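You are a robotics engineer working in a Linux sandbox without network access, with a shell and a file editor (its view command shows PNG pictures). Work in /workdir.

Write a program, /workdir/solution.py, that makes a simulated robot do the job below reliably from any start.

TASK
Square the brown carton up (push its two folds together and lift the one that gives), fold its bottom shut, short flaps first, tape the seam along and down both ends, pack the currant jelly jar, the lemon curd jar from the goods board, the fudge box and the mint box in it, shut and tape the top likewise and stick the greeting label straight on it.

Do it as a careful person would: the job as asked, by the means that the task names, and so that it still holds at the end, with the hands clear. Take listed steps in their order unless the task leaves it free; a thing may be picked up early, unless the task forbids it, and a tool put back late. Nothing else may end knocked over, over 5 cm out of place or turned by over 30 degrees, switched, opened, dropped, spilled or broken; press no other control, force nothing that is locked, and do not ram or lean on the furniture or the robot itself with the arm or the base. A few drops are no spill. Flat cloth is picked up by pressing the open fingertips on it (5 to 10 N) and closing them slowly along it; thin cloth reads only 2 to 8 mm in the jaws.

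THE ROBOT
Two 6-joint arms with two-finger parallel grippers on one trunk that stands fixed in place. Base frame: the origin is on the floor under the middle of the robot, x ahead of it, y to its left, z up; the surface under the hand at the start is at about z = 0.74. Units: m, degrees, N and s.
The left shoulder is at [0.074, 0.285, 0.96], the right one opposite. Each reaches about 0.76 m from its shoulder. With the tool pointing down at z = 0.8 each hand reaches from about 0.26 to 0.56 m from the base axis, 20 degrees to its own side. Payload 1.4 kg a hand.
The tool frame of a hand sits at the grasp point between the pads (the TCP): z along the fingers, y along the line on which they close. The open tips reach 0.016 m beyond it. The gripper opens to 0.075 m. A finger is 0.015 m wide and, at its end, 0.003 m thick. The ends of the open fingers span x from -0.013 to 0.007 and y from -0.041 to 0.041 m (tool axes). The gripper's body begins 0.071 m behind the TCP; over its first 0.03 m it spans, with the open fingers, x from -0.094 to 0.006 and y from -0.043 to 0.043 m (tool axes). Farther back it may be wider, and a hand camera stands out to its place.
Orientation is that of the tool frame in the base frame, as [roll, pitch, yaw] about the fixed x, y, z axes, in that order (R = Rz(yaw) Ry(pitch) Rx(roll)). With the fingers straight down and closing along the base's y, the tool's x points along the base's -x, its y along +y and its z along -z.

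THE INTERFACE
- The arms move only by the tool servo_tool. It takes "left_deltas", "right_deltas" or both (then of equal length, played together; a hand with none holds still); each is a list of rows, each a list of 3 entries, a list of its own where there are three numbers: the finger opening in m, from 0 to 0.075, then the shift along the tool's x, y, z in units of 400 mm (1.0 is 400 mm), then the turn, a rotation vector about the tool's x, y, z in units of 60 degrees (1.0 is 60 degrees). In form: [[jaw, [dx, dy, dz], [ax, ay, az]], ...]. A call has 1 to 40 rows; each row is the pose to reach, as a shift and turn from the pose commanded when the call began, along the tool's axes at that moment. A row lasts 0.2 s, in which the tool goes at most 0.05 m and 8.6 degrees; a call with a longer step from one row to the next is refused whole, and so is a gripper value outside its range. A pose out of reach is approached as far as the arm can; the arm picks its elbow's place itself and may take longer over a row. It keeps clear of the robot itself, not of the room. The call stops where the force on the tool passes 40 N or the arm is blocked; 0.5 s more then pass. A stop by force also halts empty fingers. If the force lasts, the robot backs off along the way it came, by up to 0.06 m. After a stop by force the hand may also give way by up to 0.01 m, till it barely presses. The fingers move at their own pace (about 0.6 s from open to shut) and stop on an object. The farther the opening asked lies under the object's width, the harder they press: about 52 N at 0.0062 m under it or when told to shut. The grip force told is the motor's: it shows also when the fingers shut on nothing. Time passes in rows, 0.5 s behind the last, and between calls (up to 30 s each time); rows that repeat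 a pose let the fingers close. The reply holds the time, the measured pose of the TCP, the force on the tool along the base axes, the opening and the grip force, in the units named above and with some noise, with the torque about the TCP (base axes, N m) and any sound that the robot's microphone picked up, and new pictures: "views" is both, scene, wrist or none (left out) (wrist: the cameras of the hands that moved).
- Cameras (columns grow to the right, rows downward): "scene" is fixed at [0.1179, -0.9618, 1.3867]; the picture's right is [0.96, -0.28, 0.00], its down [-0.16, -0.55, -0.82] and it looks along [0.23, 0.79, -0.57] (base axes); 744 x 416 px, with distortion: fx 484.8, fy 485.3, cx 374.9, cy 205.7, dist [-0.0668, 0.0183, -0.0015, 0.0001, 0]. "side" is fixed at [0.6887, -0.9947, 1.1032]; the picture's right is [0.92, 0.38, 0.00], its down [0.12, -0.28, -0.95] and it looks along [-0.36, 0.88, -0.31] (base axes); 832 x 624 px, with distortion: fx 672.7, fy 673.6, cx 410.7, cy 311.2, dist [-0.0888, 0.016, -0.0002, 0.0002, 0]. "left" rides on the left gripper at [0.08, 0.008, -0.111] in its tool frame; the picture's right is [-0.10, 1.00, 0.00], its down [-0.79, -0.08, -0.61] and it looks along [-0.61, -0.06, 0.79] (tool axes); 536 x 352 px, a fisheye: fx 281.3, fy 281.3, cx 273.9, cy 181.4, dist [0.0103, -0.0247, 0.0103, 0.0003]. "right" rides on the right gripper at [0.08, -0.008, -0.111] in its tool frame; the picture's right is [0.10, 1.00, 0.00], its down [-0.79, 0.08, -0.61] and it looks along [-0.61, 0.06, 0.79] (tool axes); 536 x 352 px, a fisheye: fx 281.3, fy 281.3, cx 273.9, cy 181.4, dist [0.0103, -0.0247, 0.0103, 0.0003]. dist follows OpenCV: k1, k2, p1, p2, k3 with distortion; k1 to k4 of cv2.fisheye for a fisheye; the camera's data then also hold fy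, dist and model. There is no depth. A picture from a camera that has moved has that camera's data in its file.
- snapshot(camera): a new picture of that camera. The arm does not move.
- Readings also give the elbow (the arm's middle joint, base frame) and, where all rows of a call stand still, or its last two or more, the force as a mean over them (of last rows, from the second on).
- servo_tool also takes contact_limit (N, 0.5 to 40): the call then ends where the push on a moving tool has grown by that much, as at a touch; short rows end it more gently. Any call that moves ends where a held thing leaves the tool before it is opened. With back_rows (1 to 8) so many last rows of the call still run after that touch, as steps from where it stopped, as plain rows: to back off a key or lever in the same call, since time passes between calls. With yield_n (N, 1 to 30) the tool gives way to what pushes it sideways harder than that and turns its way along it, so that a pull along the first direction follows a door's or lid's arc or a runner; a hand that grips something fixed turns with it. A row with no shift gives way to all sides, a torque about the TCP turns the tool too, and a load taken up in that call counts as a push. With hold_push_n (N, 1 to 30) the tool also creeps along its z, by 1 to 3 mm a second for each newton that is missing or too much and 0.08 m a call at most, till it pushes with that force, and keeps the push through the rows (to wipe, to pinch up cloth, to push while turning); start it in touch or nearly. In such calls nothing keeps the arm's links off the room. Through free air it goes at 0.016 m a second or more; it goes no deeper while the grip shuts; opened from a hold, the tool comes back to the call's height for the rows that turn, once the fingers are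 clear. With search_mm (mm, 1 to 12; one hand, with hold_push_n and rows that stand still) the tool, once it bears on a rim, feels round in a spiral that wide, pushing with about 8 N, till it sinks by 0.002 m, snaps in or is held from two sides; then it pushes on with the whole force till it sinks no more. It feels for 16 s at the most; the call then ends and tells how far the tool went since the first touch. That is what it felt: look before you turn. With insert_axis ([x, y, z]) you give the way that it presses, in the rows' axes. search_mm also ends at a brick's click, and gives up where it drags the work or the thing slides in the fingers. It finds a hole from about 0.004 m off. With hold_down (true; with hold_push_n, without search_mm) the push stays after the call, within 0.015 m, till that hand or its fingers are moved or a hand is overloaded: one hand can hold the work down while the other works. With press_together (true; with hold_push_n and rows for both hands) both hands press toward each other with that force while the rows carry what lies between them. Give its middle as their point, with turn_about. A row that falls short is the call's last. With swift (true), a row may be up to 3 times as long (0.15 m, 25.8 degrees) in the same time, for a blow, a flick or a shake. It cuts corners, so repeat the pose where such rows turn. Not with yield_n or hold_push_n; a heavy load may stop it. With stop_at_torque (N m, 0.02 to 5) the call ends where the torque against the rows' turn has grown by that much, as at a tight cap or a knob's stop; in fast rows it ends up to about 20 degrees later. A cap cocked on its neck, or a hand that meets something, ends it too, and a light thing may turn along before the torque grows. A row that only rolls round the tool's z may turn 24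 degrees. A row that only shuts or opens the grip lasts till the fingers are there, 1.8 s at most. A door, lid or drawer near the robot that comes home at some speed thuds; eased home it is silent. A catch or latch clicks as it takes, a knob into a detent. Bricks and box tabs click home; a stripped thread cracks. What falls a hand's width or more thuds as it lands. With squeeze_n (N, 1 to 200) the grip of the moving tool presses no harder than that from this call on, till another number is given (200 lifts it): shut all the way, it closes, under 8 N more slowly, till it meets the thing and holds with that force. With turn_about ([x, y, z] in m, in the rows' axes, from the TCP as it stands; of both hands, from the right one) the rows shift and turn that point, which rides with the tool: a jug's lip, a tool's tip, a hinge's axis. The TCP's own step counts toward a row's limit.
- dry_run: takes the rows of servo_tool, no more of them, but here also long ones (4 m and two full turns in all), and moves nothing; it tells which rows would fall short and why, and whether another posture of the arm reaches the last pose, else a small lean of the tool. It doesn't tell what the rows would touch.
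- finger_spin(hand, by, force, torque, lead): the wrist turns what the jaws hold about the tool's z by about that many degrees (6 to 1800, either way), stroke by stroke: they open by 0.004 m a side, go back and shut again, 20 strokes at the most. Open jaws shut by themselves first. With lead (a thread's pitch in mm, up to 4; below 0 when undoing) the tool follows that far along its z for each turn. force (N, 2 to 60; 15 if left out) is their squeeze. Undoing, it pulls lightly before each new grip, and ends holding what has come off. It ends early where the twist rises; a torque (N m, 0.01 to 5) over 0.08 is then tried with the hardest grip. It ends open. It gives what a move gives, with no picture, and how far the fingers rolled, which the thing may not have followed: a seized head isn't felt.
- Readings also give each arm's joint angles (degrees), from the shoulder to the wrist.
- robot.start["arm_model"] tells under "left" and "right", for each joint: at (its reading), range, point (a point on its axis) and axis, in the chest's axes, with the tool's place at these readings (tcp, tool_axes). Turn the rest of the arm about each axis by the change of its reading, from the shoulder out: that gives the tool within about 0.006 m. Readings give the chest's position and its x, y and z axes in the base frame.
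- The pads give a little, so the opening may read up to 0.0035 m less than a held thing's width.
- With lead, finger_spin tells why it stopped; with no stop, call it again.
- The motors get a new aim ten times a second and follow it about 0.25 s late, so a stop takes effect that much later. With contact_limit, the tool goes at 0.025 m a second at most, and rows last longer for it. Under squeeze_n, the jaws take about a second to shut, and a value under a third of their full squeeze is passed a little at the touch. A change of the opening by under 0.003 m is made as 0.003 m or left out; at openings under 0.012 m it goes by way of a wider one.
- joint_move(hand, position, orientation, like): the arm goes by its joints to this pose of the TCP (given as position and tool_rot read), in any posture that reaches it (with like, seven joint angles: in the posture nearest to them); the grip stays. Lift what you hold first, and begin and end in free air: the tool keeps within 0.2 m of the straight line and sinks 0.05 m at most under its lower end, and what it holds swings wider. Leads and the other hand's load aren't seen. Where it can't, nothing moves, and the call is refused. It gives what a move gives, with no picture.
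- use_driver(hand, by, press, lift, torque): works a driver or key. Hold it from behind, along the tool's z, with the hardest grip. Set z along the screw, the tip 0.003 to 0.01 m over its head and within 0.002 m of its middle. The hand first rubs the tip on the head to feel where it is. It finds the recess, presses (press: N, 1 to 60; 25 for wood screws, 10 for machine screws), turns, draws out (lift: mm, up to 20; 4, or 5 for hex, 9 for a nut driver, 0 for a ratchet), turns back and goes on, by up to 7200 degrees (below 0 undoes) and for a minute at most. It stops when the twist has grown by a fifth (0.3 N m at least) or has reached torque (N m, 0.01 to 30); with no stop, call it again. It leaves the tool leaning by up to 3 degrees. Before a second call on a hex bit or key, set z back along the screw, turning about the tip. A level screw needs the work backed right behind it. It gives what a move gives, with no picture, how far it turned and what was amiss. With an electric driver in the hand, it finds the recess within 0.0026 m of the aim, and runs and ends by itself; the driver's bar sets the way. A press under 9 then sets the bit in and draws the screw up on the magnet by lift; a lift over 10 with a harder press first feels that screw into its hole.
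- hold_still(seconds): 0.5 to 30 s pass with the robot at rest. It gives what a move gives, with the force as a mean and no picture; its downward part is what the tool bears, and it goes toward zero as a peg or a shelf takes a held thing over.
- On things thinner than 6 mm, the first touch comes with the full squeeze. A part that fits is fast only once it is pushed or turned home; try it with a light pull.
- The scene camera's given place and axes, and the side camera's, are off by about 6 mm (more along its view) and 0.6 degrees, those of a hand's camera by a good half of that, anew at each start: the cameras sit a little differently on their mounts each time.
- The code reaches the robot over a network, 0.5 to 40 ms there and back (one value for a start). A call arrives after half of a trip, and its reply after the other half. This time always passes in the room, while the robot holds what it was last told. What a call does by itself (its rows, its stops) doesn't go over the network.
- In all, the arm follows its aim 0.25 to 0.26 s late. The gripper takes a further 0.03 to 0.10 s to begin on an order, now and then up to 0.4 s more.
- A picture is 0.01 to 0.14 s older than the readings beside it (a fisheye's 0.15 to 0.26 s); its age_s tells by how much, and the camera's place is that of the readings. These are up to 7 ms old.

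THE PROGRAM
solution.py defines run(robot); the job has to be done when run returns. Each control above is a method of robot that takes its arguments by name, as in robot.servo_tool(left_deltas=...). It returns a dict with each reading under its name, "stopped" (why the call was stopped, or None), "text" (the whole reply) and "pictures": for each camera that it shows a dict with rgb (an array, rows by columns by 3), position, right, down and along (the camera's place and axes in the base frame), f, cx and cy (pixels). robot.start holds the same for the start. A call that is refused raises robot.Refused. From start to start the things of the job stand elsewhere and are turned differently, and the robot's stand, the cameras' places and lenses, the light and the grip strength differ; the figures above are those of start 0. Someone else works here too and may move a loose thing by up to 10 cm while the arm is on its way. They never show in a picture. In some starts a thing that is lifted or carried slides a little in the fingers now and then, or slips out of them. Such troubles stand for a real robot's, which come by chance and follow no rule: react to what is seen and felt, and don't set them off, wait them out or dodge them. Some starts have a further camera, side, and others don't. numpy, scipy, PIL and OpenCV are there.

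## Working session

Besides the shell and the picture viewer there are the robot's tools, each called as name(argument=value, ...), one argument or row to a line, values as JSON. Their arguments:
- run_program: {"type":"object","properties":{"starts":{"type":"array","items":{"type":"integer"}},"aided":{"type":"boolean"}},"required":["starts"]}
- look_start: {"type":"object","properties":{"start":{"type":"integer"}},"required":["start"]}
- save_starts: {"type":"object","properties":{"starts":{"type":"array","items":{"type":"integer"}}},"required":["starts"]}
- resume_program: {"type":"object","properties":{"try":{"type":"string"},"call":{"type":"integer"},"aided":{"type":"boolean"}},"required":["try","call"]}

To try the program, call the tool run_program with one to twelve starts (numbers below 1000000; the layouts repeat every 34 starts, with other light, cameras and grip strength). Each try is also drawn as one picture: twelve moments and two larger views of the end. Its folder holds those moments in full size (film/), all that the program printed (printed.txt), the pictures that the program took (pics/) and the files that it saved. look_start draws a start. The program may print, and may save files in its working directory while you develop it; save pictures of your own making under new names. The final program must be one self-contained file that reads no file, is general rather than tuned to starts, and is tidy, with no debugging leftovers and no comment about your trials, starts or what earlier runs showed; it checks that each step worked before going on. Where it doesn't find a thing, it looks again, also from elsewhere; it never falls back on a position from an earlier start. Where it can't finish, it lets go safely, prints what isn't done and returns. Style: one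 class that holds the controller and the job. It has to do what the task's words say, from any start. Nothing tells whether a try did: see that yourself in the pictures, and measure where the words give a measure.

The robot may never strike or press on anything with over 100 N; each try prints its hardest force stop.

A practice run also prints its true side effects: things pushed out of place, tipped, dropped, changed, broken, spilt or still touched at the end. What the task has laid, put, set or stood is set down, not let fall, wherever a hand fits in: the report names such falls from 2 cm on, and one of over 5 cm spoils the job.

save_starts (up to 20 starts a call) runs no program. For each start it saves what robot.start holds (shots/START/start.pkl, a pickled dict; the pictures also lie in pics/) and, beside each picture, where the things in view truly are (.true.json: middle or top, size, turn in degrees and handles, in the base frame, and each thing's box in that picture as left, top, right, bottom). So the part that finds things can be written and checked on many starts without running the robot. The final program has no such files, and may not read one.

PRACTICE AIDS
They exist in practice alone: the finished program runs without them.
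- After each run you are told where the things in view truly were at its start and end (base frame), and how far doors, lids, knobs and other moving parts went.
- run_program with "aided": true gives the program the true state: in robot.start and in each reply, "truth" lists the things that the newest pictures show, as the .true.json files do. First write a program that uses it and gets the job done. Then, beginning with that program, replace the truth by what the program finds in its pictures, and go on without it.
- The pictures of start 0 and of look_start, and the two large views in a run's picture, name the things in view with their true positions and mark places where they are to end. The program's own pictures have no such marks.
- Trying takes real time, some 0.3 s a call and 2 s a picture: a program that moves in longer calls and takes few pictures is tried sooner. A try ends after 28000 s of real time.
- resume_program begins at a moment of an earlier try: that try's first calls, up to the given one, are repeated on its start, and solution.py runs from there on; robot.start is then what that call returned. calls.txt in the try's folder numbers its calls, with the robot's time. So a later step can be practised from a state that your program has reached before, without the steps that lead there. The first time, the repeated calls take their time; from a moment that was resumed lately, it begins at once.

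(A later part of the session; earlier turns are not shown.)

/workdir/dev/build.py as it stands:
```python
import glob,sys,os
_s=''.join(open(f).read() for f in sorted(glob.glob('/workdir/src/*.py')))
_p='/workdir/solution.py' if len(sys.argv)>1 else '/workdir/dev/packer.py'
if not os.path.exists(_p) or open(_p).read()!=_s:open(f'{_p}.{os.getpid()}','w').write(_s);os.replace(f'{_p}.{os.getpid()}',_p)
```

```bash
cd /workdir; cat src/76_tape.py src/90_run.py
```

```text
    # ------------------------------------------------------------------ taping

    @staticmethod
    def gun_grips(taping):
        """Tool poses in the gun's frame, the best first: those for taping, or all that reach it where it lies."""
        others = [(35, 0), (25, 0), (45, 0), (12, 180), (15, 0), (25, 180), (0, 180), (5, 0), (-15, 180)]
        pitch, roll = np.transpose([(12, 180), (5, 180), (19, 180)] if taping else others)
        return pose([-0.087, -0.024, 0.029], attitude(0, pitch, roll))

    def plan_gun(self, frames, taping):
        """The right hand's best grip on the gun at some frames; at the first it may lean, and the gun turns with it."""
        grips = self.gun_grips(taping)
        rank, lean = options(range(len(grips)), [0] if taping else [0, -14, 14, -28, 28])
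        grips = grips[rank.astype(int)]
        leaning = pose(grips[:, :3, 3], spin(0, lean) @ grips[:, :3, :3])
        tools = np.stack([frames[0] @ leaning] + [frame @ grips for frame in frames[1:]], 1)
        tools = np.concatenate([tools, backed(tools, 0.06)], 1)
        best, worth = self.choose("right", tools, 0.001 * rank + 0.002 * np.abs(lean), 0.012, jaw=0.05, skip=FINGERTIPS,
                                  ignore=["tape gun"], other=False)
        return SimpleNamespace(hand="right", grip=leaning[best], held=grips[best], worth=worth)

    def parking_place(self):
        """A place near the gun's own where it can be taken in the grip for taping."""
        home = self.at["tape gun"]
        x, y, turn = options(np.arange(max(self.edge + 0.1, 0.32), 0.53, 0.02),
                             home[1, 3] + np.arange(-0.1, 0.07, 0.02), np.arange(65, 116, 10))
        frames = pose(np.c_[x, y, 0 * x + TABLE], spin(2, turn + np.degrees(np.arctan2(y + 0.3, x - 0.06))))
        points = place(frames, GUN_BALLS[:, :3])
        cartons = [block(frame, [0.22, 0.16, 0.3]) for frame in (self.at["carton"], self.work_places("top")[0][0])]
        room = np.min([self.room(points, ("tape gun",)) - 0.05]
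                      + [self.distance(points, box).min(-1) - 0.14 for box in cartons], 0)
        here, there = (self.solve("right", at @ self.gun_grips(False))[1] for at in (home, frames[:, None]))
        taping = self.solve("right", frames[:, None] @ self.gun_grips(True))[1]
        ease = np.minimum(np.minimum(here, there).max(1), taping.max(1))
        return frames[np.argmax(np.minimum(ease, 15) * 0.005 + np.minimum(room, 0) - 0.1 * np.abs(y - home[1, 3]))]

    def take_gun(self, taping, also=()):
        """Pick the tape gun up by its handle, in a grip that serves at other frames too."""
        for attempt in range(3):
            plan = self.reach_for("tape gun", lambda: self.plan_gun([self.at["tape gun"], *also], taping), 0.05, 0.06)
            tool = self.at["tape gun"] @ plan.grip
            if self.grasp("right", tool, 0.022, 200, 0.06):
                self.gun_home = self.at["tape gun"] if self.gun_home is None else self.gun_home
                self.hold_gun(inverse(plan.held))
                if taping:
                    self.mark_gun()
                return self.lift("right", tool, 0.14 if taping else 0.04)
        raise RuntimeError("the tape gun cannot be gripped")

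    def hold_gun(self, in_hand):
        self.take("tape gun", "right", in_hand, 0.46, GUN_BALLS, (-0.01, -0.015, 0.029))

    def sight_gun(self):
        """A picture from the hand that holds the gun, and the frame in which the gun is taken to be."""
        view = self.snap("right")
        return view, view.frame @ inverse(self.mount["right"]) @ self.load["right"].frame

    def mark_gun(self):
        """Note the tape roll's edges as the hand sees them while the gun still lies flat."""
        view, frame = self.sight_gun()
        radius, angle = options(np.arange(0.03, 0.06, 0.0004), np.arange(90, 271, 3))
        axes = spin(2, angle)
        points = radius[:, None] * axes[..., 0] + 0.054 * UP
        seen, across = self.sighted(view, place(frame, points), axes[..., 1] @ frame[:3, :3].T, [])
        strong = self.support(view, place(frame, points[None, seen]), across)[0] > 0.7
        self.gun_marks = points[seen][strong], across[strong]

    def gauge_gun(self):
        """See from those edges how far the gun has slid and turned between the fingers."""
        (view, frame), (points, across), in_hand = self.sight_gun(), self.gun_marks, self.load["right"].frame
        slide, aside, turn = options(0.0007 * np.arange(-4, 16), 0.0005 * np.arange(-2, 3), np.arange(-12, 13))
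        pivot = inverse(in_hand)[:3, 3]
        moves = pose(pivot + np.c_[slide, aside, 0 * slide], spin(1, turn)) @ pose(-pivot)
        fits = self.support(view, place(frame @ moves, points), across).mean(1)
        if fits.max() > SURE:
            self.hold_gun(in_hand @ moves[np.argmax(fits - 0.01 * np.abs(turn) - 10 * np.abs(slide))])
        self.bearing["right"] = place(self.load["right"].frame, ROLLER)

    def over(self, hand, tool, height):
        """The pose straight over another that is as near to a height as the arm allows."""
        heights = np.linspace(height, 0.03, 6)
        tools = pose(tool[:3, 3] + np.outer(heights, UP), tool[:3, :3])
        return tools[self.choose(hand, tools[:, None], -0.1 * heights, 0.01, other=False)[0]]

    def lift(self, hand, tool, height):
        self.line(**{hand: [shifted(tool, 0.02 * UP), self.over(hand, tool, height)]}, speed=0.07)

    def put_down(self, hand, frame, jaw, back=0.06):
        """Set what a hand bears straight down at a frame and let go of it."""
        load = self.load[hand]
        tool = frame @ inverse(load.frame)
        self.make_way(hand, tool)
        self.go(hand, self.over(hand, tool, np.clip((self.aimed(hand) - tool)[2, 3], 0.03, 0.14)), speed=0.15)
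        self.line(**{hand: shifted(tool, 0.03 * UP)}, speed=0.08)
        self.settle(hand, within=0.004, tries=1)
        self.line(**{hand: shifted(tool, 0.002 * UP)}, speed=0.025)
        self.load[hand] = None
        self.line(**{hand: tool}, hold=2, push={hand: -UP})
        self.leave(hand, jaw, backed(tool, back))
        self.note(load.name, frame)

    def move_gun(self, frame):
        self.take_gun(False, [frame])
        self.put_down("right", frame, 0.05)

    def rolling_gun(self, seam, stops):
        """Tool poses that have the roller's axis at places (along, up) of the seam's frame, the gun leaning onward."""
        along, up, lean = np.transpose(stops)
        rollers = pose(np.stack([along, 0 * along, up], -1), spin(1, lean) @ aim(EY, -UP))
        return seam @ rollers @ pose(-ROLLER) @ inverse(self.load["right"].frame)

    def plan_shutting(self, seam, other):
        """Where the left hand's open fingertips press both long flaps down, out of the gun's way."""
        along, pitch, turn = options([0.04, 0.055, 0.07], np.arange(20, 56, 5), [-15, 0, 15])
        tools = seam @ tip_at(np.outer(along, EX), attitude(180 + turn, pitch))
        cost = 0.1 * np.abs(along - 0.05) + 0.0001 * (np.abs(pitch - 38) + 2 * np.abs(turn))
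        best, worth = self.choose("left", np.stack([shifted(tools, 0.08 * UP), tools], 1), cost, 0.012, jaw=OPEN,
                                  ignore=("carton",) + self.packed, other=other)
        return SimpleNamespace(tool=tools[best], worth=worth)

    def plan_steadying(self, seam, stops):
        """Where a left fingertip, leaning enough to grip, holds the carton down: as near the seam as the gun allows."""
        along, across, yaw, roll = options(np.arange(0.03, 0.091, 0.015), np.arange(-0.056, 0, 0.012),
                                           np.arange(90, 161, 5), [90, -90])
        tools = seam @ tip_at(np.c_[along, across, 0 * along], attitude(yaw, 49, roll))
        balls = self.arm_balls("left", self.solve("left", tools)[0], 0, FINGERTIPS)
        gun_arm = self.solve("right", self.rolling_gun(seam, stops))[0]
        gap = np.min([self.apart("left", *balls, q) for q in gun_arm], 0)
        aside = shifted(tools, np.outer(-0.058 - across, seam[:3, 1]) + 0.02 * UP)
        cost = 0.04 * along - 0.3 * across - np.minimum(gap, 0.018) - 2 * np.minimum(gap, 0.006)
        best, worth = self.choose("left", np.stack([aside, tools], 1), cost, 0.012, jaw=0, skip=FINGERTIPS,
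                                  ignore=("carton",) + self.packed, other=False)
        return SimpleNamespace(tool=tools[best], aside=aside[best], worth=min(worth, gap[best]))

    def steady(self, plan):
        """Hold the carton down with the left fingertip, more lightly if the robot takes that for a blocked arm."""
        for share in (1, 0.85, 0.7):
            self.line(left=shifted(plan.tool, 0.012 * UP), speed=0.08)
            self.line(left=plan.tool, speed=0.025)
            if self.lean(left=-share * STEADYING * UP):
                return
        raise RuntimeError("the left hand cannot hold the carton down")

    def unsteady(self, plan):
        self.lean(left=0 * UP)
        self.line(left=[shifted(plan.tool, 0.015 * UP), plan.aside])

    def roll(self, seam, stops, speed=0.025, hold=0):
        """Move the gun through stops; says what was heard."""
        heard = len(self.sounds)
        if not self.line(right=self.rolling_gun(seam, stops), speed=speed, hold=hold):
            raise RuntimeError("the tape gun was stopped")
        return self.sounds[heard:]

    def poise(self, seam, stop):
        """Make sure where the roller is, and bring it exactly to a stop nearby in free air."""
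        self.gauge_gun()
        self.roll(seam, [stop], 0.04)
        self.settle("right", within=0.003)

    def hover(self, seam, stop):
        self.go("right", self.rolling_gun(seam, [stop])[0])
        self.poise(seam, stop)

    def bear(self, seam, onward=0, down=0):
        """Press the roller on the carton while the left hand holds against it; with no force given, ease off."""
        force, weight = onward * seam[:3, 0], self.push["left"][2] * UP
        if not self.lean(left=weight - 0.85 * force * weight.any(), right=force - down * UP, rows=5):
            raise RuntimeError("the hands were stopped at the carton")
        if (onward or down) and np.linalg.norm(self.miss("right")) > 0.016:
            self.bear(seam)
            raise RuntimeError("the carton gives way under the roller")

    def stamp(self, seam, stop, onward, down):
        """Set the roller on the carton and press ever harder until the tape is heard to take; says whether it did."""
        heard = len(self.sounds)
        self.roll(seam, [stop], 0.02)
        for force in (4, 5.5, 7):
            self.bear(seam, force * onward, force * down)
            if "rip" in self.sounds[heard:]:
                return True
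        self.bear(seam)
        return False

    def tape_along(self, seam, stops):
        """Set the roller on the near end of the seam and roll it through stops; says what was heard on the way."""
        if not self.stamp(seam, (-SEAM_END, ROLLER_RADIUS, FIRST_LEAN), 0, 1):
            raise RuntimeError("the tape does not take on the seam")
        self.bear(seam, 0.8, 7)
        heard = self.roll(seam, stops, hold=1)
        self.bear(seam)
        return heard

    def tape_wall(self, seam, onward, lean, depths):
        """Press the tape on an end wall depth by depth: the seam's frame as felt, and the stretches laid."""
        stretches = 0
        for k, depth in enumerate(depths):
            if k:
                self.bear(seam)
            stops = [(-onward * END_WALL, depth + more * onward, lean) for more in (0, 0.004)]
            if any(self.stamp(seam, stop, onward, 0) for stop in stops):
                stretches += 1
                felt = self.miss("right") @ seam[:3, 0] - 0.002 * onward
                seam = shifted(seam, np.clip(felt, -0.005, 0.005) * seam[:3, 0])
        return seam, stretches

    def tack(self, end):
        """Press the long flaps flat and fix them with a short strip, since tape takes only on a shut carton."""
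        seam, r = self.seam(end), ROLLER_RADIUS
        stop = (0.0, r, FIRST_LEAN)
        hold = self.plan_shutting(seam, self.solve("right", self.rolling_gun(seam, [stop]))[0][0]).tool
        self.go("left", shifted(hold, 0.08 * UP), OPEN)
        self.settle("left")
        self.line(left=shifted(hold, 0.02 * UP), speed=0.04, push={"left": -5 * UP})
        self.jaw["left"] = 0.026
        self.line(left=shifted(hold, 0.002 * UP), speed=0.02, hold=3, push={"left": -HOLDING * UP})
        if abs(self.miss("left")[2]) > 0.012:
            raise RuntimeError("the flaps do not go down")
        self.bends.update({(end, side): 90.0 for side in HINGE})
        self.note("carton", self.at["carton"])
        self.hover(seam, (-SEAM_END, r + 0.022, FIRST_LEAN))
        heard = self.tape_along(seam, [stop])
        self.roll(seam, [(-0.02, r + 0.03, FIRST_LEAN), (-0.1, r + 0.09, FIRST_LEAN)], 0.1)
        self.line(left=shifted(hold, 0.012 * UP), speed=0.02, push={"left": 0 * UP})
        self.line(left=shifted(hold, 0.06 * UP))
        if heard.count("rip") < 2:
            raise RuntimeError(f"the tape does not take on the {end}")
        self.tacked += (end,)

    def lay_tape(self, end):
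        """Run the gun up one end wall, along the seam and down the other, and cut."""
        seam, r, wall, first, last = self.seam(end), ROLLER_RADIUS, END_WALL, FIRST_LEAN, LAST_LEAN
        (high, _, deep), heard = TAIL, len(self.sounds)
        at_first = self.plan_steadying(seam, [(-wall, deep, first), (-wall, high, first)])
        at_last = self.plan_steadying(seam, [(wall + 0.012, high, last), (wall, deep, last), (wall, deep, 34)])
        self.hover(seam, (-wall - 0.022, deep, first))
        self.go("left", at_first.aside, 0)
        self.steady(at_first)
        seam, rising = self.tape_wall(seam, 1, first, TAIL[::-1])
        self.bear(seam)
        self.unsteady(at_first)
        self.go("left", at_last.aside)
        corner = [(-wall - 0.006, high, first), (-wall - 0.002, r + 0.004, first), (-wall + 0.01, r + 0.012, first)]
        self.roll(seam, corner, 0.04)
        self.poise(seam, (-SEAM_END, r + 0.012, first))
        self.tape_along(seam, [(-0.02, r, first + 5), (0.04, r, 35), (SEAM_END, r, last - 4)])
        self.roll(seam, [(SEAM_END + 0.005, r + 0.005, last), (wall + 0.012, r, last)], 0.04)
        self.steady(at_last)
        self.poise(seam, (wall + 0.012, high, last))
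        seam, sinking = self.tape_wall(seam, -1, last, TAIL)
        laid = self.sounds[heard:]
        for lean in (40, 34, 28, 22):
            if ("snap" in self.roll(seam, [(wall + 0.0003 * (42 - lean), deep, lean)], 0.02, 1)
                    or np.linalg.norm(self.miss("right")) > 0.012):
                break
        self.bear(seam)
        self.unsteady(at_last)
        self.roll(seam, [(wall + 0.025, deep, 35), (wall + 0.025, 0.04, 35)], 0.06)
        if min(rising, sinking) < 2 or "snap" in laid[laid.index("rip"):]:
            raise RuntimeError(f"the tape on the {end} is not whole")
        self.strips += (end,)
        if min(rising, sinking) < len(TAIL) and self.strips.count(end) < 2:
            raise RuntimeError(f"the tape on the {end} is short")
        self.taped += (end,)

    def tape(self, end):
        """Shut an end's folded flaps and tape them."""
        if end in self.taped:
            return
        if end not in self.tacked:
            self.fold(end)
        self.bring(end, 0.03, taping=True)
        self.rest("left")
        if self.gun_home is None or self.plan_gun([self.at["tape gun"]], True).worth < 0.002:
            self.move_gun(self.parking_place())
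        self.take_gun(True)
        if end not in self.tacked:
            self.tack(end)
        self.lay_tape(end)
        self.rest("left")
        self.gauge_gun()
        self.put_down("right", self.at["tape gun"], 0.05)
        self.inspect(self.at["carton"])

    def return_gun(self):
        """Put the tape gun back where it lay."""
        for attempt in range(3):
            self.move_gun(self.gun_home)
            off = inverse(self.gun_home) @ self.locate("tape gun", "right")
            if np.linalg.norm(off[:2, 3]) < 0.02 and abs(heading(off[:3, 0])) < 12:
                return
        raise RuntimeError("the tape gun does not come to lie in its place")

    # ------------------------------------------------------------------ the job

    def look_around(self):
        """Calibrate the arms and cameras and find all things."""
        views = self.survey()
        points = self.calibrate(views)
        self.take_stock([view for view in views if view.name in HANDS], points)

    def steps(self):
        return [("looking over the table", self.look_around),
                ("squaring the carton", self.square),
                ("standing it bottom up", lambda: self.bring("bottom", 0.02, 7)),
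                ("folding its bottom", lambda: self.fold("bottom")),
                ("taping its bottom", lambda: self.tape("bottom")),
                ("turning it over", self.turn_over),
                *((f"packing the {name}", lambda name=name: self.pack(name)) for name in GOODS),
                ("folding its top", lambda: self.fold("top")),
                ("taping its top", lambda: self.tape("top")),
                ("sticking the label on", self.stick_label),
                ("putting the tape gun back", self.return_gun),
                ("taking the hands clear", lambda: self.rest(*HANDS))]

    def let_go(self):
        """Draw both hands off the work, set down what they bear where they took it, and take them clear."""
        for hand in HANDS[::-1]:
            back, up = options([0, 0.03, 0.06], [0, 0.03, 0.06, 0.09])
            tool = self.aimed(hand)
            tools = pose(tool[:3, 3] + np.outer(up, UP) - np.outer(back, tool[:3, 2]), tool[:3, :3])
            clear = tools[self.choose(hand, tools[:, None], 0.05 * np.hypot(back, up), 0.03)[0]]
            if self.load[hand] is None:
                self.leave(hand, min(self.width(hand) + 0.02, OPEN) if self.width(hand) > 0.001 else 0, clear)
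            else:
                self.lean(**{hand: 0 * UP})
                self.line(**{hand: clear})
        for hand in HANDS:
            if self.load[hand] is not None:
                self.put_down(hand, self.at[self.load[hand].name], min(self.width(hand) + 0.025, OPEN))
        self.rest(*HANDS)

    def recover(self):
        """Let go, and measure the carton anew: it may have slid, tipped, sheared or opened its flaps."""
        if "goods board" not in self.at:
            return self.let_go()
        frame, end = self.at["carton"], "top" if "bottom" in self.taped else "bottom"
        long, short = ([(end, side) for side in sides if self.bends[end, side] > 0 and end not in self.tacked]
                       for sides in (("front", "back"), ("left", "right")))
        self.bends.update({key: min(self.bends[key], 48) for key in long})
        if all(load is None or load.name != "carton" for load in self.load.values()):
            self.note("carton", frame)
        self.let_go()
        name, hand = self.fallen or (None, None)
        tipped = [self.tipped(frame, k) for k in (1, 2, 3) if name == "carton" or end == "top" and not self.packed]
        self.inspect(frame, 14 * (not self.tacked), long or short, tipped)
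        if name in SHAPES:
            if self.is_over(self.locate(name, hand, 80 if name in GOODS else 60), "carton") and name in GOODS:
                self.packed += (name,)
        self.fallen = None

    def attempt(self, name, step):
        """Try a step a few times; says whether it was done."""
        for tries in range(10):
            try:
                if tries:
                    self.recover()
                step()
                return True
            except Exception as trouble:
                self.report(name, trouble)
        return False

    @staticmethod
    def report(name, trouble):
        print(f"Trouble in {name}: {trouble}.")

    def run(self):
        steps = self.steps()
        while steps and self.attempt(*steps[0]):
            steps.pop(0)
        if steps:
            try:
                self.let_go()
            except Exception as trouble:
                self.report("letting go", trouble)
            print("Not done: " + "; ".join(name for name, _ in steps) + ".")
        else:
            print("The carton is packed, taped and labelled.")
```

```bash
cd /workdir; sed -n 13,62p runs/087_start69/log.txt | cut -c1-250; echo ...; sed -n 236,262p runs/087_start69/log.txt | cut -c1-250
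```

```text
[29] 36s real 133 cpu 50 CK s0
[30] 70s rest:673 r[335 -495 966] e[-1 1 -0] o1/1 r0 w0.0 
[31] 78s drag:1429 l[379 -84 767] e[-2 -0 2] o4/1 r0 w0.0 
[32] 80s drag:1429 r[475 -275 769] e[-2 3 4] o6/0 r0 w0.0 
[33] 81s drag:1430 l[379 -83 750] e[-1 1 0] o6/1 r0 w0.0 r[477 -274 754] e[0 4 4] o8/1 r1 w0.0 
[34] 83s drag:1431 l[380 -84 749] e[-1 0 -1] o38/5 r0 w0.0 F[2 -3 9] q[0 3 1 1 -1 0] r[477 -273 753] e[1 4 3] o28/2 r0 w0.0 F[-1 -0 8] q[-0 3 1 -3 1 0] 
[35] 85s drag:1433 l[381 -117 749] e[0 -3 -1] o29/3 r1 w0.0 F[-2 7 7] q[1 3 -1 -0 -2 -0] r[504 -292 754] e[4 2 3] o30/3 r1 w0.0 F[-7 3 7] q[-1 3 0 -5 3 -0] 
[36] 86s drag:1434 l[380 -114 751] e[-1 1 1] o3/0 r0 w0.0 r[502 -292 754] e[2 2 4] o7/1 r1 w0.0 
[37] 87s drag:1435 l[379 -112 782] e[-2 2 -8] o15/2 r1 w0.0 r[497 -293 787] e[-3 1 -3] o10/1 r1 w0.0 
[38] 89s lookout:1201 l[505 -149 899] e[1 -3 3] o6/1 r0 w0.0 
[40] 91s lookout:1201 r[388 -352 905] e[-3 0 -0] o3/1 r1 w0.0 
[41] 91s drag(2) [472 -269 746] -91 err [-4 4 -0] [-0 -0 -0] shear 88/88 fit 0.49 
[42] 98s pin_and_swing:1451 r[363 -470 789] e[-1 -0 1] o5/1 r0 w0.0 
[43] 100s pin_and_swing:1452 l[325 -212 762] e[-2 1 0] o6/0 r0 w0.0 
[44] 102s pin_and_swing:1453 l[329 -213 748] e[-1 0 1] o7/1 r0 w0.0 
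[47] 108s pin_and_swing:1455 l[352 -215 751] e[-1 -1 4] o7/1 r0 w0.0 
[48] 108s pin_and_swing:1457 l[353 -208 747] e[-2 -1 2] o24/3 r1 w0.0 F[-1 1 5] q[-0 2 1 0 -2 0] 
[49] 110s pin_and_swing:1458 l[353 -210 747] e[-2 -2 2] o84/12 r0 w0.0 F[1 -7 12] q[-0 5 3 3 -6 2] 
[52] 112s pin_and_swing:1462 r[364 -460 746] e[-0 -1 0] o6/1 r0 w0.0 
[53] 113s pin_and_swing:1464 r[362 -446 743] e[-2 1 -3] o5/1 r1 w0.0 
[54] 115s pin_and_swing:1470 l[348 -211 746] e[-7 -4 1] o65/10 r1 w0.0 F[-4 12 14] q[1 5 -0 -4 -10 2] r[362 -445 743] e[-2 2 -3] o37/8 r0 w0.0 F[0 -5 -0] q[1 -0 1 4 -7 2] 
[55] 116s pin_and_swing:1470 l[347 -213 745] e[-8 -6 -0] o64/9 r2 w0.0 F[-1 5 14] q[1 5 -0 -3 -9 2] r[352 -409 773] e[-12 36 6] o7/1 r8 w0.0 F[1 -1 -1] q[0 -1 -0 0 -1 0] 
[56] 117s pin_and_swing:1476 r[361 -446 744] e[-3 1 -3] o1/0 r1 w0.0 
[57] 118s pin_and_swing:1477 r[362 -484 764] e[-2 -1 0] o2/1 r0 w0.0 
[58] 120s pin_and_swing:1478 l[353 -210 747] e[-2 -3 2] o6/1 r1 w0.0 
[59] 121s pin_and_swing:1479 l[339 -205 759] e[-1 2 -6] o9/1 r1 w0.0 
[60] 123s lookout:1201 l[377 -183 885] e[-0 1 -7] o10/1 r1 w0.0 
[62] 126s lookout:1201 r[410 -366 905] e[-1 1 -2] o3/1 r1 w0.0 
[63] 126s pin_and_swing(2) [481 -247 746] -97 err [-3 6 -0] [-0 0 -0] shear 88/88 fit 0.49 
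[64] 144s drag:1429 l[413 -89 767] e[2 -2 2] o11/1 r0 w0.0 
[65] 149s drag:1429 r[466 -365 765] e[-1 1 0] o6/1 r0 w0.0 
[66] 150s drag:1430 l[413 -87 753] e[3 -1 2] o10/1 r0 w0.0 r[468 -366 752] e[2 -1 2] o8/1 r0 w0.0 
[67] 152s drag:1431 l[413 -88 750] e[2 -1 -0] o44/6 r0 w0.0 F[-0 1 7] q[0 3 2 1 -2 0] r[468 -366 752] e[2 -0 2] o30/4 r1 w0.0 F[-2 0 10] q[-0 3 1 -1 3 0] 
[68] 154s drag:1433 l[351 -138 749] e[-1 -8 -1] o41/6 r1 w0.0 F[0 5 5] q[1 2 2 1 -4 0] r[490 -385 753] e[13 1 3] o32/5 r3 w0.0 F[-3 4 7] q[-1 2 1 -1 4 -0] 
[69] 156s drag:1434 l[352 -133 749] e[-0 -3 -1] o3/1 r0 w0.0 r[481 -385 754] e[4 1 4] o8/1 r1 w0.0 
[70] 157s drag:1435 l[351 -129 786] e[-2 1 -4] o10/1 r1 w0.0 r[474 -384 786] e[-3 2 -4] o11/1 r1 w0.0 
[71] 159s lookout:1201 l[431 -148 891] e[-1 -0 -6] o9/1 r0 w0.0 
[73] 162s lookout:1201 r[345 -303 902] e[-4 -1 -3] o4/1 r0 w0.0 
[74] 162s drag(2) [465 -267 746] -79 err [-2 5 -0] [-0 -0 0] shear 88/88 fit 0.58 
[75] 177s drag:1429 l[351 -139 769] e[2 -3 4] o8/1 r1 w0.0 
[76] 179s drag:1429 r[481 -355 767] e[-0 1 2] o3/0 r0 w0.0 
[77] 180s drag:1430 l[348 -137 749] e[-0 -0 -1] o6/1 r0 w0.0 r[482 -356 753] e[0 -1 3] o9/1 r1 w0.0 
[78] 181s drag:1431 l[348 -136 749] e[-1 -0 -1] o38/5 r0 w0.0 F[-2 4 8] q[0 3 1 1 -1 -0] r[483 -356 753] e[1 -0 3] o29/2 r1 w0.0 F[0 -0 10] q[0 3 1 -3 1 0] 
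[79] 183s drag:1433 l[355 -131 749] e[-1 -1 -1] o36/5 r0 w0.0 F[-1 -2 6] q[-1 2 2 1 1 -0] r[479 -357 753] e[2 -0 3] o34/6 r1 w0.0 F[7 -0 8] q[-0 2 2 1 2 -0] 
[80] 184s drag:1434 l[354 -130 752] e[-2 0 2] o4/0 r0 w0.0 r[478 -357 753] e[1 -1 3] o2/0 r1 w0.0 
[81] 185s drag:1435 l[355 -129 786] e[-1 1 -4] o10/1 r0 w0.0 r[472 -356 787] e[-5 0 -3] o10/1 r1 w0.0 
[82] 187s lookout:1201 l[498 -147 885] e[-1 2 -11] o14/2 r1 w0.0 
[84] 189s lookout:1201 r[383 -351 903] e[-2 3 -3] o5/1 r1 w0.0 
[85] 189s drag(2) [464 -266 746] -82 err [-4 6 -0] [-0 -0 -0] shear 88/88 fit 0.53 
[86] 205s drag:1429 l[355 -124 765] e[1 6 -0] o7/1 r0 w0.0 
...
[290] 629s drag(2) [467 -275 746] -83 err [-1 5 -0] [-0 -0 0] shear 88/88 fit 0.54 
[291] 634s pin_and_swing:1451 r[389 -491 789] e[1 -1 2] o4/0 r0 w0.0 
[292] 637s pin_and_swing:1452 l[315 -242 766] e[-0 -1 2] o4/0 r1 w0.0 
[293] 638s pin_and_swing:1453 l[317 -240 750] e[-1 0 2] o5/0 r0 w0.0 
[296] 644s pin_and_swing:1455 l[339 -238 750] e[-2 -0 1] o6/0 r0 w0.0 
[297] 644s pin_and_swing:1457 l[341 -231 746] e[-1 -0 1] o28/3 r0 w0.0 F[-2 4 5] q[-0 2 -0 1 -1 0] 
[298] 646s pin_and_swing:1458 l[341 -233 747] e[-1 -2 2] o86/12 r1 w0.0 F[-2 2 12] q[-0 5 2 5 -5 1] 
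[301] 648s pin_and_swing:1462 r[387 -479 748] e[-0 0 2] o7/1 r0 w0.0 
[303] 651s pin_and_swing:1464 r[384 -467 743] e[-2 1 -4] o6/1 r0 w0.0 
[304] 652s pin_and_swing:1470 l[338 -233 747] e[-4 -2 2] o66/10 r0 w0.0 F[-4 11 15] q[0 5 1 -4 -10 2] r[384 -464 745] e[-2 3 -1] o38/8 r1 w0.0 F[1 -7 -1] q[1 0 1 5 -7 1] 
[305] 653s pin_and_swing:1470 l[338 -233 747] e[-4 -2 2] o67/10 r0 w0.0 F[-2 5 13] q[0 5 1 -4 -9 2] r[383 -462 766] e[-2 4 -1] o38/8 r1 w0.0 F[-2 -5 -1] q[1 -0 1 5 -6 1] 
[306] 655s pin_and_swing:1470 l[338 -233 747] e[-4 -2 2] o66/10 r1 w0.0 F[-3 5 14] q[0 5 1 -4 -10 2] r[382 -454 795] e[-2 5 2] o38/8 r1 w0.0 F[2 -7 -1] q[1 -0 1 5 -6 1] 
[307] 656s pin_and_swing:1470 l[338 -233 747] e[-4 -2 2] o67/10 r1 w0.0 F[-4 9 14] q[0 5 2 -3 -9 2] r[378 -435 829] e[-3 6 2] o33/7 r1 w0.0 F[4 -8 1] q[1 -0 1 4 -6 1] 
[308] 658s pin_and_swing:1470 l[338 -233 747] e[-4 -2 2] o71/10 r1 w0.0 F[-5 10 15] q[0 5 1 -2 -9 2] r[372 -396 864] e[-5 9 0] o21/4 r2 w0.0 F[3 -5 1] q[1 -0 1 1 -4 1] 
[309] 660s pin_and_swing:1470 l[339 -234 747] e[-3 -2 2] o77/10 r1 w0.0 F[-2 5 14] q[0 5 1 1 -8 2] r[366 -349 884] e[-4 9 -2] o12/2 r3 w0.0 F[2 -3 2] q[1 -0 1 -0 -2 1] 
[310] 662s pin_and_swing:1470 l[340 -233 746] e[-2 -2 1] o83/11 r1 w0.0 F[-2 2 14] q[0 5 2 2 -7 2] r[364 -300 885] e[-1 6 -5] o8/2 r1 w0.0 F[3 -2 1] q[0 -0 0 -0 -2 0] 
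[311] 663s pin_and_swing:1470 l[339 -234 747] e[-3 -3 2] o84/11 r1 w0.0 F[-1 2 14] q[-0 5 2 2 -7 2] r[359 -251 872] e[1 5 -5] o9/2 r1 w0.0 F[4 -2 0] q[0 -1 0 0 -2 0] 
[312] 665s pin_and_swing:1470 l[340 -234 747] e[-2 -2 2] o86/12 r1 w0.0 F[-3 6 13] q[-0 5 2 3 -7 2] r[356 -216 848] e[3 2 -2] o11/2 r1 w0.0 F[0 -3 2] q[1 1 1 -1 -1 1] 
[313] 667s pin_and_swing:1476 r[367 -332 891] e[-0 -0 1] o3/1 r0 w0.0 
[314] 668s pin_and_swing:1477 r[373 -368 908] e[1 -1 -0] o1/1 r0 w0.0 
[315] 670s pin_and_swing:1478 l[342 -233 747] e[0 -2 2] o7/0 r0 w0.0 
[316] 671s pin_and_swing:1479 l[328 -230 756] e[1 4 -9] o9/1 r1 w0.0 
[317] 678s lookout:1201 l[397 -114 967] e[-0 1 1] o3/1 r0 w0.0 
[319] 680s lookout:1201 r[371 -276 981] e[1 -2 -4] o6/0 r0 w0.0 
[320] 680s pin_and_swing(2) [465 -223 816] -84 err [-2 3 -0] [-0 -0 0] shear 15/15 fit 0.60 
[320] 680s real 790 cpu 265 CK s1
[321] 689s rest:673 r[337 -499 965] e[1 -3 -1] o4/1 r0 w0.0 
```

```bash
cd /workdir; grep -nE "TROUBLE|CK|STOP" runs/087_start71/log.txt | cut -c1-170 | head -40; n=$(grep -n "TROUBLE taping its top" runs/087_start71/log.txt | head -1 | cut -d: -f1); sed -n $((n-18)),$((n+2))p runs/087_start71/log.txt | cut -c1-250
```

```text
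13:[29] 36s real 143 cpu 50 CK s0
38:[58] 114s real 204 cpu 57 CK s1
52:[72] 154s real 239 cpu 61 CK s2
113:[143] 389s real 450 cpu 84 CK s3
231:[263] 624s real 700 cpu 103 CK s4
280:[317] 745s real 814 cpu 127 CK s5
314:[354] 828s real 890 cpu 137 CK s6
321:[365] 850s TROUBLE packing the lemon curd jar RuntimeError('the lemon curd jar has slipped out of the right hand') ['<lambda>:2365', 'pack:2270', 'lift:1872', 'line:6
322:[365] 850s real 905 cpu 138 CK trouble365
360:[408] 947s real 995 cpu 155 CK s7
395:[448] 1032s real 1074 cpu 166 CK s8
432:[485] 1112s real 1142 cpu 174 CK s9
498:[566] 1356s real 1372 cpu 189 CK s10
519:[593] 1410s tack:2002 l[415 -166 882] e[4 -5 9] o11/2 r2 w26.5 STOP None
528:[603] 1430s TROUBLE taping its top RuntimeError('the carton gives way under the roller') ['<lambda>:2367', 'tape:2064', 'tack:2008', 'tape_along:1973', 'stamp:1965', 
529:[603] 1430s real 1451 cpu 195 CK trouble603
554:[631] 1490s tack:2002 l[410 -166 881] e[3 -6 9] o11/2 r2 w26.5 STOP None
563:[641] 1510s TROUBLE taping its top RuntimeError('the carton gives way under the roller') ['<lambda>:2367', 'tape:2064', 'tack:2008', 'tape_along:1973', 'stamp:1965', 
564:[641] 1510s real 1539 cpu 199 CK trouble641
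589:[671] 1578s tack:2002 l[412 -164 879] e[4 -5 7] o9/2 r2 w26.5 STOP None
598:[681] 1598s TROUBLE taping its top RuntimeError('the carton gives way under the roller') ['<lambda>:2367', 'tape:2064', 'tack:2008', 'tape_along:1973', 'stamp:1965', 
599:[681] 1598s real 1630 cpu 206 CK trouble681
624:[710] 1660s tack:2002 l[409 -164 879] e[3 -5 7] o9/2 r2 w26.5 STOP None
633:[720] 1680s TROUBLE taping its top RuntimeError('the carton gives way under the roller') ['<lambda>:2367', 'tape:2064', 'tack:2008', 'tape_along:1973', 'stamp:1965', 
634:[720] 1680s real 1714 cpu 211 CK trouble720
659:[749] 1743s tack:2002 l[410 -166 880] e[3 -5 8] o10/2 r2 w26.5 STOP None
667:[758] 1761s TROUBLE taping its top RuntimeError('the carton gives way under the roller') ['<lambda>:2367', 'tape:2064', 'tack:2008', 'tape_along:1973', 'stamp:1965', 
668:[758] 1761s real 1796 cpu 215 CK trouble758
693:[787] 1823s tack:2002 l[410 -164 880] e[4 -6 9] o11/2 r2 w26.7 STOP None
702:[797] 1843s TROUBLE taping its top RuntimeError('the carton gives way under the roller') ['<lambda>:2367', 'tape:2064', 'tack:2008', 'tape_along:1973', 'stamp:1965', 
703:[797] 1843s real 1880 cpu 218 CK trouble797
739:[840] 1936s tack:2002 l[414 -166 879] e[3 -5 8] o9/2 r2 w25.7 STOP None
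747:[849] 1954s TROUBLE taping its top RuntimeError('the carton gives way under the roller') ['<lambda>:2367', 'tape:2064', 'tack:2008', 'tape_along:1973', 'stamp:1965', 
748:[849] 1954s real 1987 cpu 226 CK trouble849
769:[870] 2001s real 2026 cpu 228 CK failed
[581] 1384s rest:673 l[349 445 970] e[-2 1 -1] o5/1 r0 w0.0 
[582] 1391s reach_for:1224 r[293 -585 812] e[-1 0 -1] o5/1 r0 w49.7 
[583] 1391s confirm tape gun 1 fit 0.97 moved[4 2] err[4 1] 1
[584] 1393s grasp:1581 r[309 -578 753] e[-0 1 -1] o5/1 r0 w49.7 
[585] 1394s grasp:1583 r[310 -578 754] e[0 0 -1] o5/1 r0 w21.9 
[587] 1397s lift:1872 r[310 -578 892] e[0 1 -3] o25/4 r0 w21.9 
[588] 1402s tack:1998 l[399 -148 926] e[-1 -3 1] o2/0 r0 w75.1 
[590] 1406s tack:2000 l[401 -147 874] e[1 -2 8] o63/10 r1 w75.1 F[-0 1 7] q[-0 3 2 5 -0 0] 
   [591] stopped in row 8 (left hand): the arm was blocked (hand on something outside); the commanded pose is now the measured one [] [-0.2, -0.3, 2.1] [1.0, 0.9, -2.6]
[593] 1410s tack:2002 l[415 -166 882] e[4 -5 9] o11/2 r2 w26.5 STOP None
[594] 1417s tack:2007 r[511 -250 1079] e[-1 0 6] o28/7 r1 w21.9 
[595] 1417s gauge n325 hub [1 1 -6] turn 4.0 roller [1 1 -13] truth centre[-5 -1 1] handle[-131 -26 30]
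[596] 1418s tack:2007 r[517 -272 887] e[7 -1 6] o33/7 r2 w21.9 
[599] 1424s tape_along:1973 r[516 -276 862] e[6 -6 3] o29/6 r2 w21.9 
[600] 1425s tape_along:1973 l[415 -166 884] e[4 -5 10] o12/2 r2 w26.7 r[510 -280 850] e[-0 -10 -8] o8/2 r2 w21.9 F[0 -1 -2] q[0 -0 -0 -1 -1 1] 
[601] 1427s tape_along:1973 l[415 -166 884] e[4 -5 10] o12/2 r2 w26.7 r[510 -281 850] e[0 -11 -8] o10/3 r2 w21.9 F[2 0 1] q[0 0 0 1 -1 1] 
[602] 1428s tape_along:1973 l[415 -166 884] e[4 -5 10] o12/2 r2 w26.5 r[511 -289 846] e[1 -19 -13] o20/6 r3 w21.9 F[-1 -1 -1] q[0 0 1 3 -2 2] 
[603] 1430s tape_along:1973 l[415 -166 884] e[4 -5 10] o12/2 r2 w26.7 r[512 -279 849] e[2 -9 -9] o41/8 r1 w21.9 
[603] 1430s TROUBLE taping its top RuntimeError('the carton gives way under the roller') ['<lambda>:2367', 'tape:2064', 'tack:2008', 'tape_along:1973', 'stamp:1965', 'bear:1958']
[603] 1430s real 1451 cpu 195 CK trouble603
[604] 1431s let_go:2382 r[512 -278 849] e[2 -8 -9] o40/8 r1 w21.9 
```

```bash
cd /workdir; for f in runs/08[2-7]_start*/log.txt; do grep -B1 -A1 "was blocked" $f | sed "s|^|${f:5:11} |" | grep -v "^.\{12\}--" | sed 's/the arm was blocked//; s/the commanded pose is now the measured one//' | cut -c1-210; done | head -60; grep -n "tack:200[02]" runs/087_start{69,72,74}/log.txt | cut -c1-170
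```

```text
084_start36 [335] 757s pinch:2053 l[445 -70 773] e[-0 2 0] o57/11 r1 w0.0 r[542 -268 769] e[-2 0 -4] o42/9 r0 w0.0 
084_start36    [336] stopped in row 6 (left hand):  (hand on something outside);  []
084_start36 [338] 761s pinch:2057 l[413 -89 771] e[1 -0 1] o1/0 r0 w0.0 r[532 -278 772] e[-0 -0 0] o1/0 r0 w0.0 STOP None
084_start39 [204] 494s tape_wall:1936 l[407 -149 922] e[3 0 3] o88/15 r1 w0.0 r[506 -257 871] e[-2 3 -1] o39/10 r1 w21.7 rip 
084_start39    [205] stopped in row 5 (left hand):  (hand on something outside);  []
084_start39 [207] 497s tape_wall:1935 l[406 -151 923] e[1 0 0] o1/0 r0 w0.0 r[479 -255 849] e[0 0 1] o35/8 r0 w21.7 STOP None
084_start43 [309] 726s pinch:2053 l[458 -127 775] e[0 2 2] o56/11 r1 w0.0 r[536 -333 767] e[-3 1 -5] o41/9 r1 w0.0 
084_start43    [310] stopped in row 6 (left hand):  (hand on something outside);  []
084_start43 [312] 729s pinch:2057 l[422 -142 773] e[1 -0 1] o1/0 r0 w0.0 r[516 -345 773] e[0 -0 -0] o1/0 r0 w0.0 STOP None
084_start43    [313] stopped in row 7 (left hand):  (hand on something outside);  []
084_start43 [315] 733s pinch:2057 l[379 -159 769] e[-0 -0 -0] o0/0 r0 w0.0 r[495 -351 774] e[0 -1 -1] o1/0 r0 w0.0 STOP None
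086_start52 [310] 714s pinch:2094 l[411 -88 773] e[4 1 0] o57/10 r1 w0.0 r[524 -275 772] e[-1 -0 -1] o40/9 r0 w0.0 
086_start52    [311] stopped in row 7 (left hand):  (hand on something outside);  []
086_start52 [313] 717s pinch:2094 l[372 -113 770] e[1 -1 1] o1/0 r0 w0.0 r[500 -296 772] e[-1 -0 0] o1/0 r0 w0.0 STOP None
086_start52 [596] 1411s pinch:2094 l[377 -118 773] e[3 2 1] o56/10 r0 w0.0 r[503 -298 769] e[-0 -0 -3] o35/8 r1 w0.0 
086_start52    [597] stopped in row 2 (left hand):  (hand on something outside);  []
086_start52 [599] 1414s pinch:2094 l[366 -117 771] e[1 -1 1] o2/0 r0 w0.0 r[507 -292 768] e[0 -1 -0] o1/0 r0 w0.0 STOP None
086_start68 [233] 559s steady:1914 l[368 -218 922] e[-1 1 2] o8/1 r0 w0.0 
086_start68    [234] stopped in row 4 (left hand):  (hand on something outside);  []
086_start68 [236] 563s steady:1915 l[370 -220 923] e[0 1 -0] o1/0 r0 w0.0 STOP None
087_start71 [590] 1406s tack:2000 l[401 -147 874] e[1 -2 8] o63/10 r1 w75.1 F[-0 1 7] q[-0 3 2 5 -0 0] 
087_start71    [591] stopped in row 8 (left hand):  (hand on something outside);  [] [-0.2, -0.3, 2.1] [1.0, 0.9, -2.6]
087_start71 [593] 1410s tack:2002 l[415 -166 882] e[4 -5 9] o11/2 r2 w26.5 STOP None
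087_start71 [628] 1486s tack:2000 l[398 -146 869] e[-1 -1 3] o59/10 r0 w75.1 F[-3 3 7] q[-0 3 2 5 -0 0] 
087_start71    [629] stopped in row 8 (left hand):  (hand on something outside);  [] [0.3, 0.1, 1.4] [0.7, -0.9, -2.0]
087_start71 [631] 1490s tack:2002 l[410 -166 881] e[3 -6 9] o11/2 r2 w26.5 STOP None
087_start71 [668] 1574s tack:2000 l[399 -145 869] e[-0 -0 3] o58/10 r1 w74.8 F[-2 3 7] q[0 3 1 6 0 0] 
087_start71    [669] stopped in row 8 (left hand):  (hand on something outside);  [] [-0.1, 0.3, 1.7] [1.0, 0.0, -2.6]
087_start71 [671] 1578s tack:2002 l[412 -164 879] e[4 -5 7] o9/2 r2 w26.5 STOP None
087_start71 [707] 1656s tack:2000 l[398 -145 868] e[0 -1 2] o58/10 r0 w75.1 F[-2 2 6] q[0 3 2 5 -0 0] 
087_start71    [708] stopped in row 8 (left hand):  (hand on something outside);  [] [-0.2, -0.2, 1.1] [-0.2, 1.4, -2.1]
087_start71 [710] 1660s tack:2002 l[409 -164 879] e[3 -5 7] o9/2 r2 w26.5 STOP None
087_start71 [746] 1739s tack:2000 l[397 -146 869] e[-1 -1 3] o58/10 r0 w75.1 F[1 1 7] q[-0 3 2 5 0 0] 
087_start71    [747] stopped in row 8 (left hand):  (hand on something outside);  [] [-0.8, -0.4, 0.6] [-0.1, -0.4, -3.1]
087_start71 [749] 1743s tack:2002 l[410 -166 880] e[3 -5 8] o10/2 r2 w26.5 STOP None
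087_start71 [784] 1819s tack:2000 l[397 -143 867] e[-0 1 2] o57/9 r0 w75.1 F[-2 3 6] q[0 3 1 5 0 0] 
087_start71    [785] stopped in row 8 (left hand):  (hand on something outside);  [] [0.2, -0.9, 1.4] [-0.4, 0.3, -3.0]
087_start71 [787] 1823s tack:2002 l[410 -164 880] e[4 -6 9] o11/2 r2 w26.7 STOP None
087_start71 [837] 1931s tack:2000 l[401 -146 868] e[1 -0 2] o60/10 r0 w75.1 F[1 -1 7] q[0 3 2 5 -0 0] 
087_start71    [838] stopped in row 8 (left hand):  (hand on something outside);  [] [0.0, 0.6, 0.3] [0.4, 0.9, -3.4]
087_start71 [840] 1936s tack:2002 l[414 -166 879] e[3 -5 8] o9/2 r2 w25.7 STOP None
runs/087_start69/log.txt:357:[435] 979s tack:2000 l[382 -158 945] e[-1 0 6] o60/10 r1 w74.9 F[1 0 8] q[0 3 1 6 -0 0] 
runs/087_start69/log.txt:358:[436] 982s tack:2002 l[384 -160 926] e[0 -2 4] o85/15 r1 w26.4 F[0 0 9] q[0 4 2 9 -0 0] 
runs/087_start69/log.txt:761:[873] 1966s tack:2000 l[399 -169 871] e[-1 2 6] o61/9 r0 w74.9 F[-0 1 8] q[0 3 1 5 0 -0] 
runs/087_start69/log.txt:762:[874] 1968s tack:2002 l[400 -172 852] e[0 0 5] o87/14 r1 w26.2 F[0 -0 9] q[0 4 2 8 0 -0] 
runs/087_start72/log.txt:151:[193] 443s tack:2000 l[379 -111 945] e[-0 -1 6] o57/9 r1 w75.0 F[-1 1 8] q[0 3 2 4 -0 0] 
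runs/087_start72/log.txt:152:[194] 445s tack:2002 l[380 -113 926] e[1 -3 4] o83/15 r1 w26.1 F[0 -0 10] q[0 3 3 8 -0 0] 
runs/087_start72/log.txt:478:[532] 1205s tack:2000 l[376 -173 872] e[0 -3 6] o62/10 r1 w75.0 F[-1 1 6] q[-0 3 2 5 -0 0] 
runs/087_start72/log.txt:479:[533] 1207s tack:2002 l[376 -172 852] e[1 -2 5] o88/14 r1 w26.6 F[0 0 9] q[-0 4 3 8 -1 0] 
runs/087_start74/log.txt:158:[205] 504s tack:2000 l[368 -130 946] e[-1 -1 6] o58/10 r1 w74.9 F[1 -1 7] q[-0 3 2 5 -0 -0] 
runs/087_start74/log.txt:159:[206] 506s tack:2002 l[369 -129 926] e[0 -1 4] o82/15 r1 w25.9 F[-0 -0 11] q[0 4 2 9 -1 0] 
runs/087_start74/log.txt:493:[569] 1314s tack:2000 l[402 -144 872] e[0 -0 7] o60/9 r0 w74.9 F[-2 3 7] q[0 3 2 5 0 0] 
runs/087_start74/log.txt:494:[570] 1316s tack:2002 l[402 -146 852] e[0 -2 5] o86/15 r1 w26.6 F[-0 -0 10] q[-0 4 2 9 -0 -0] 
```

```bash
cd /workdir; sed -n 588,594p runs/087_start71/calls.txt | cut -c1-600; cat dev/exp.py | head -70
```

```text
588 1401.5 s servo_tool
589 1403.4 s servo_tool
590 1405.6 s servo_tool
591 1408.2 s servo_tool
592 1409.0 s joint_move
593 1409.7 s joint_move
594 1416.8 s servo_tool
"development harness: logs calls, checkpoints state, prints truth"
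import os,sys,pickle,subprocess
exec(open('/workdir/dev/build.py').read().replace('len(sys.argv)>1','False'))
from packer import *
np.set_printoptions(precision=4,suppress=True,linewidth=170)
HZ=dict(front=.051,back=.051,left=.047,right=.047)
CACHE={}
class Proxy:
    def __init__(s,robot,n=0): s.r=robot;s.start=robot.start;s.Refused=getattr(robot,'Refused',Exception);s.n=n;s.truth={}
    def __getattr__(s,k):
        if k.startswith('__'):raise AttributeError(k)
        def f(**kw):
            r=getattr(s.r,k)(**kw);s.n+=1
            if r.get('truth'):s.truth={t['name']:t for t in r['truth']}
            ex=[l for l in r['text'].split('\n') if l and not l.startswith(('time','left_','right_','chest','left joints allow','right joints allow','truth','taken','stops so far','stopped in'))]
            if ex or r['stopped']:print(f'   [{s.n}]',r['stopped'],ex,r['left_ft_force'],r['right_ft_force'],file=open('log.txt','a'))
            return r
        return f
class Fake:
    def __init__(s,n): s.start=pickle.load(open(f'/workdir/shots/{n}/start.pkl','rb'))
class X(CartonPacker):
    def __init__(s,robot,ck=None):
        super().__init__(Proxy(robot))
        if ck:
            d=pickle.load(open('/workdir/runs/'+ck+'.pkl','rb'));s.robot.n=d.pop('n');s.robot.truth=d.pop('truth',{});s.__dict__.update(d)
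            for o in s.obstacles.values():o.__dict__.setdefault('seamless',())
        else:
            s.robot.truth={t['name']:t for t in robot.start.get('truth',[])}
    def ck(s,name):
        d={k:v for k,v in s.__dict__.items() if k not in('robot','box')};d['n']=s.robot.n;d['truth']=s.robot.truth
        pickle.dump(d,open(name+'.pkl','wb'));print('CK',name,'call',s.robot.n,'t',s.reply['time'])
    def rep(s,tag='',hs=HANDS):
        o=f"[{s.robot.n}] {s.reply['time']:.0f}s {tag}"
        for h in hs:
            T=s.tool(h);A=s.aimed(h);t=place(T,[0,0,TIP])
            o+=f" |{h[0]} tip{t.round(3)} e{((t-place(A,[0,0,TIP]))*1000).round(0)} r{np.degrees(rotvec(T[:3,:3]@A[:3,:3].T)).round(0)} F{np.round(s.reply[h+'_ft_force'])} w{s.width(h)*1000:.1f}"
        print(o.replace('. ',' ').replace('.]',']').replace('  ',' ').replace('  ',' '))
    def state(s,c='scene'):
        v=s.snap(c);o=''
        for n,t in sorted(s.robot.truth.items()):
            if n=='brown carton':o=f"C{t['centre']} yaw{t['yaw']} tilt{t['tilt']} "+o
            elif 'now' in t:o+=' '+''.join(w[0] if w!='back' else 'K' for w in n.split()[2:])+f"={t['now']:.0f}"
            elif 'gun' in n:o+=f" gun{t['centre']} {t['yaw']} {t['tilt']}"
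        print('     ',o);return v
```

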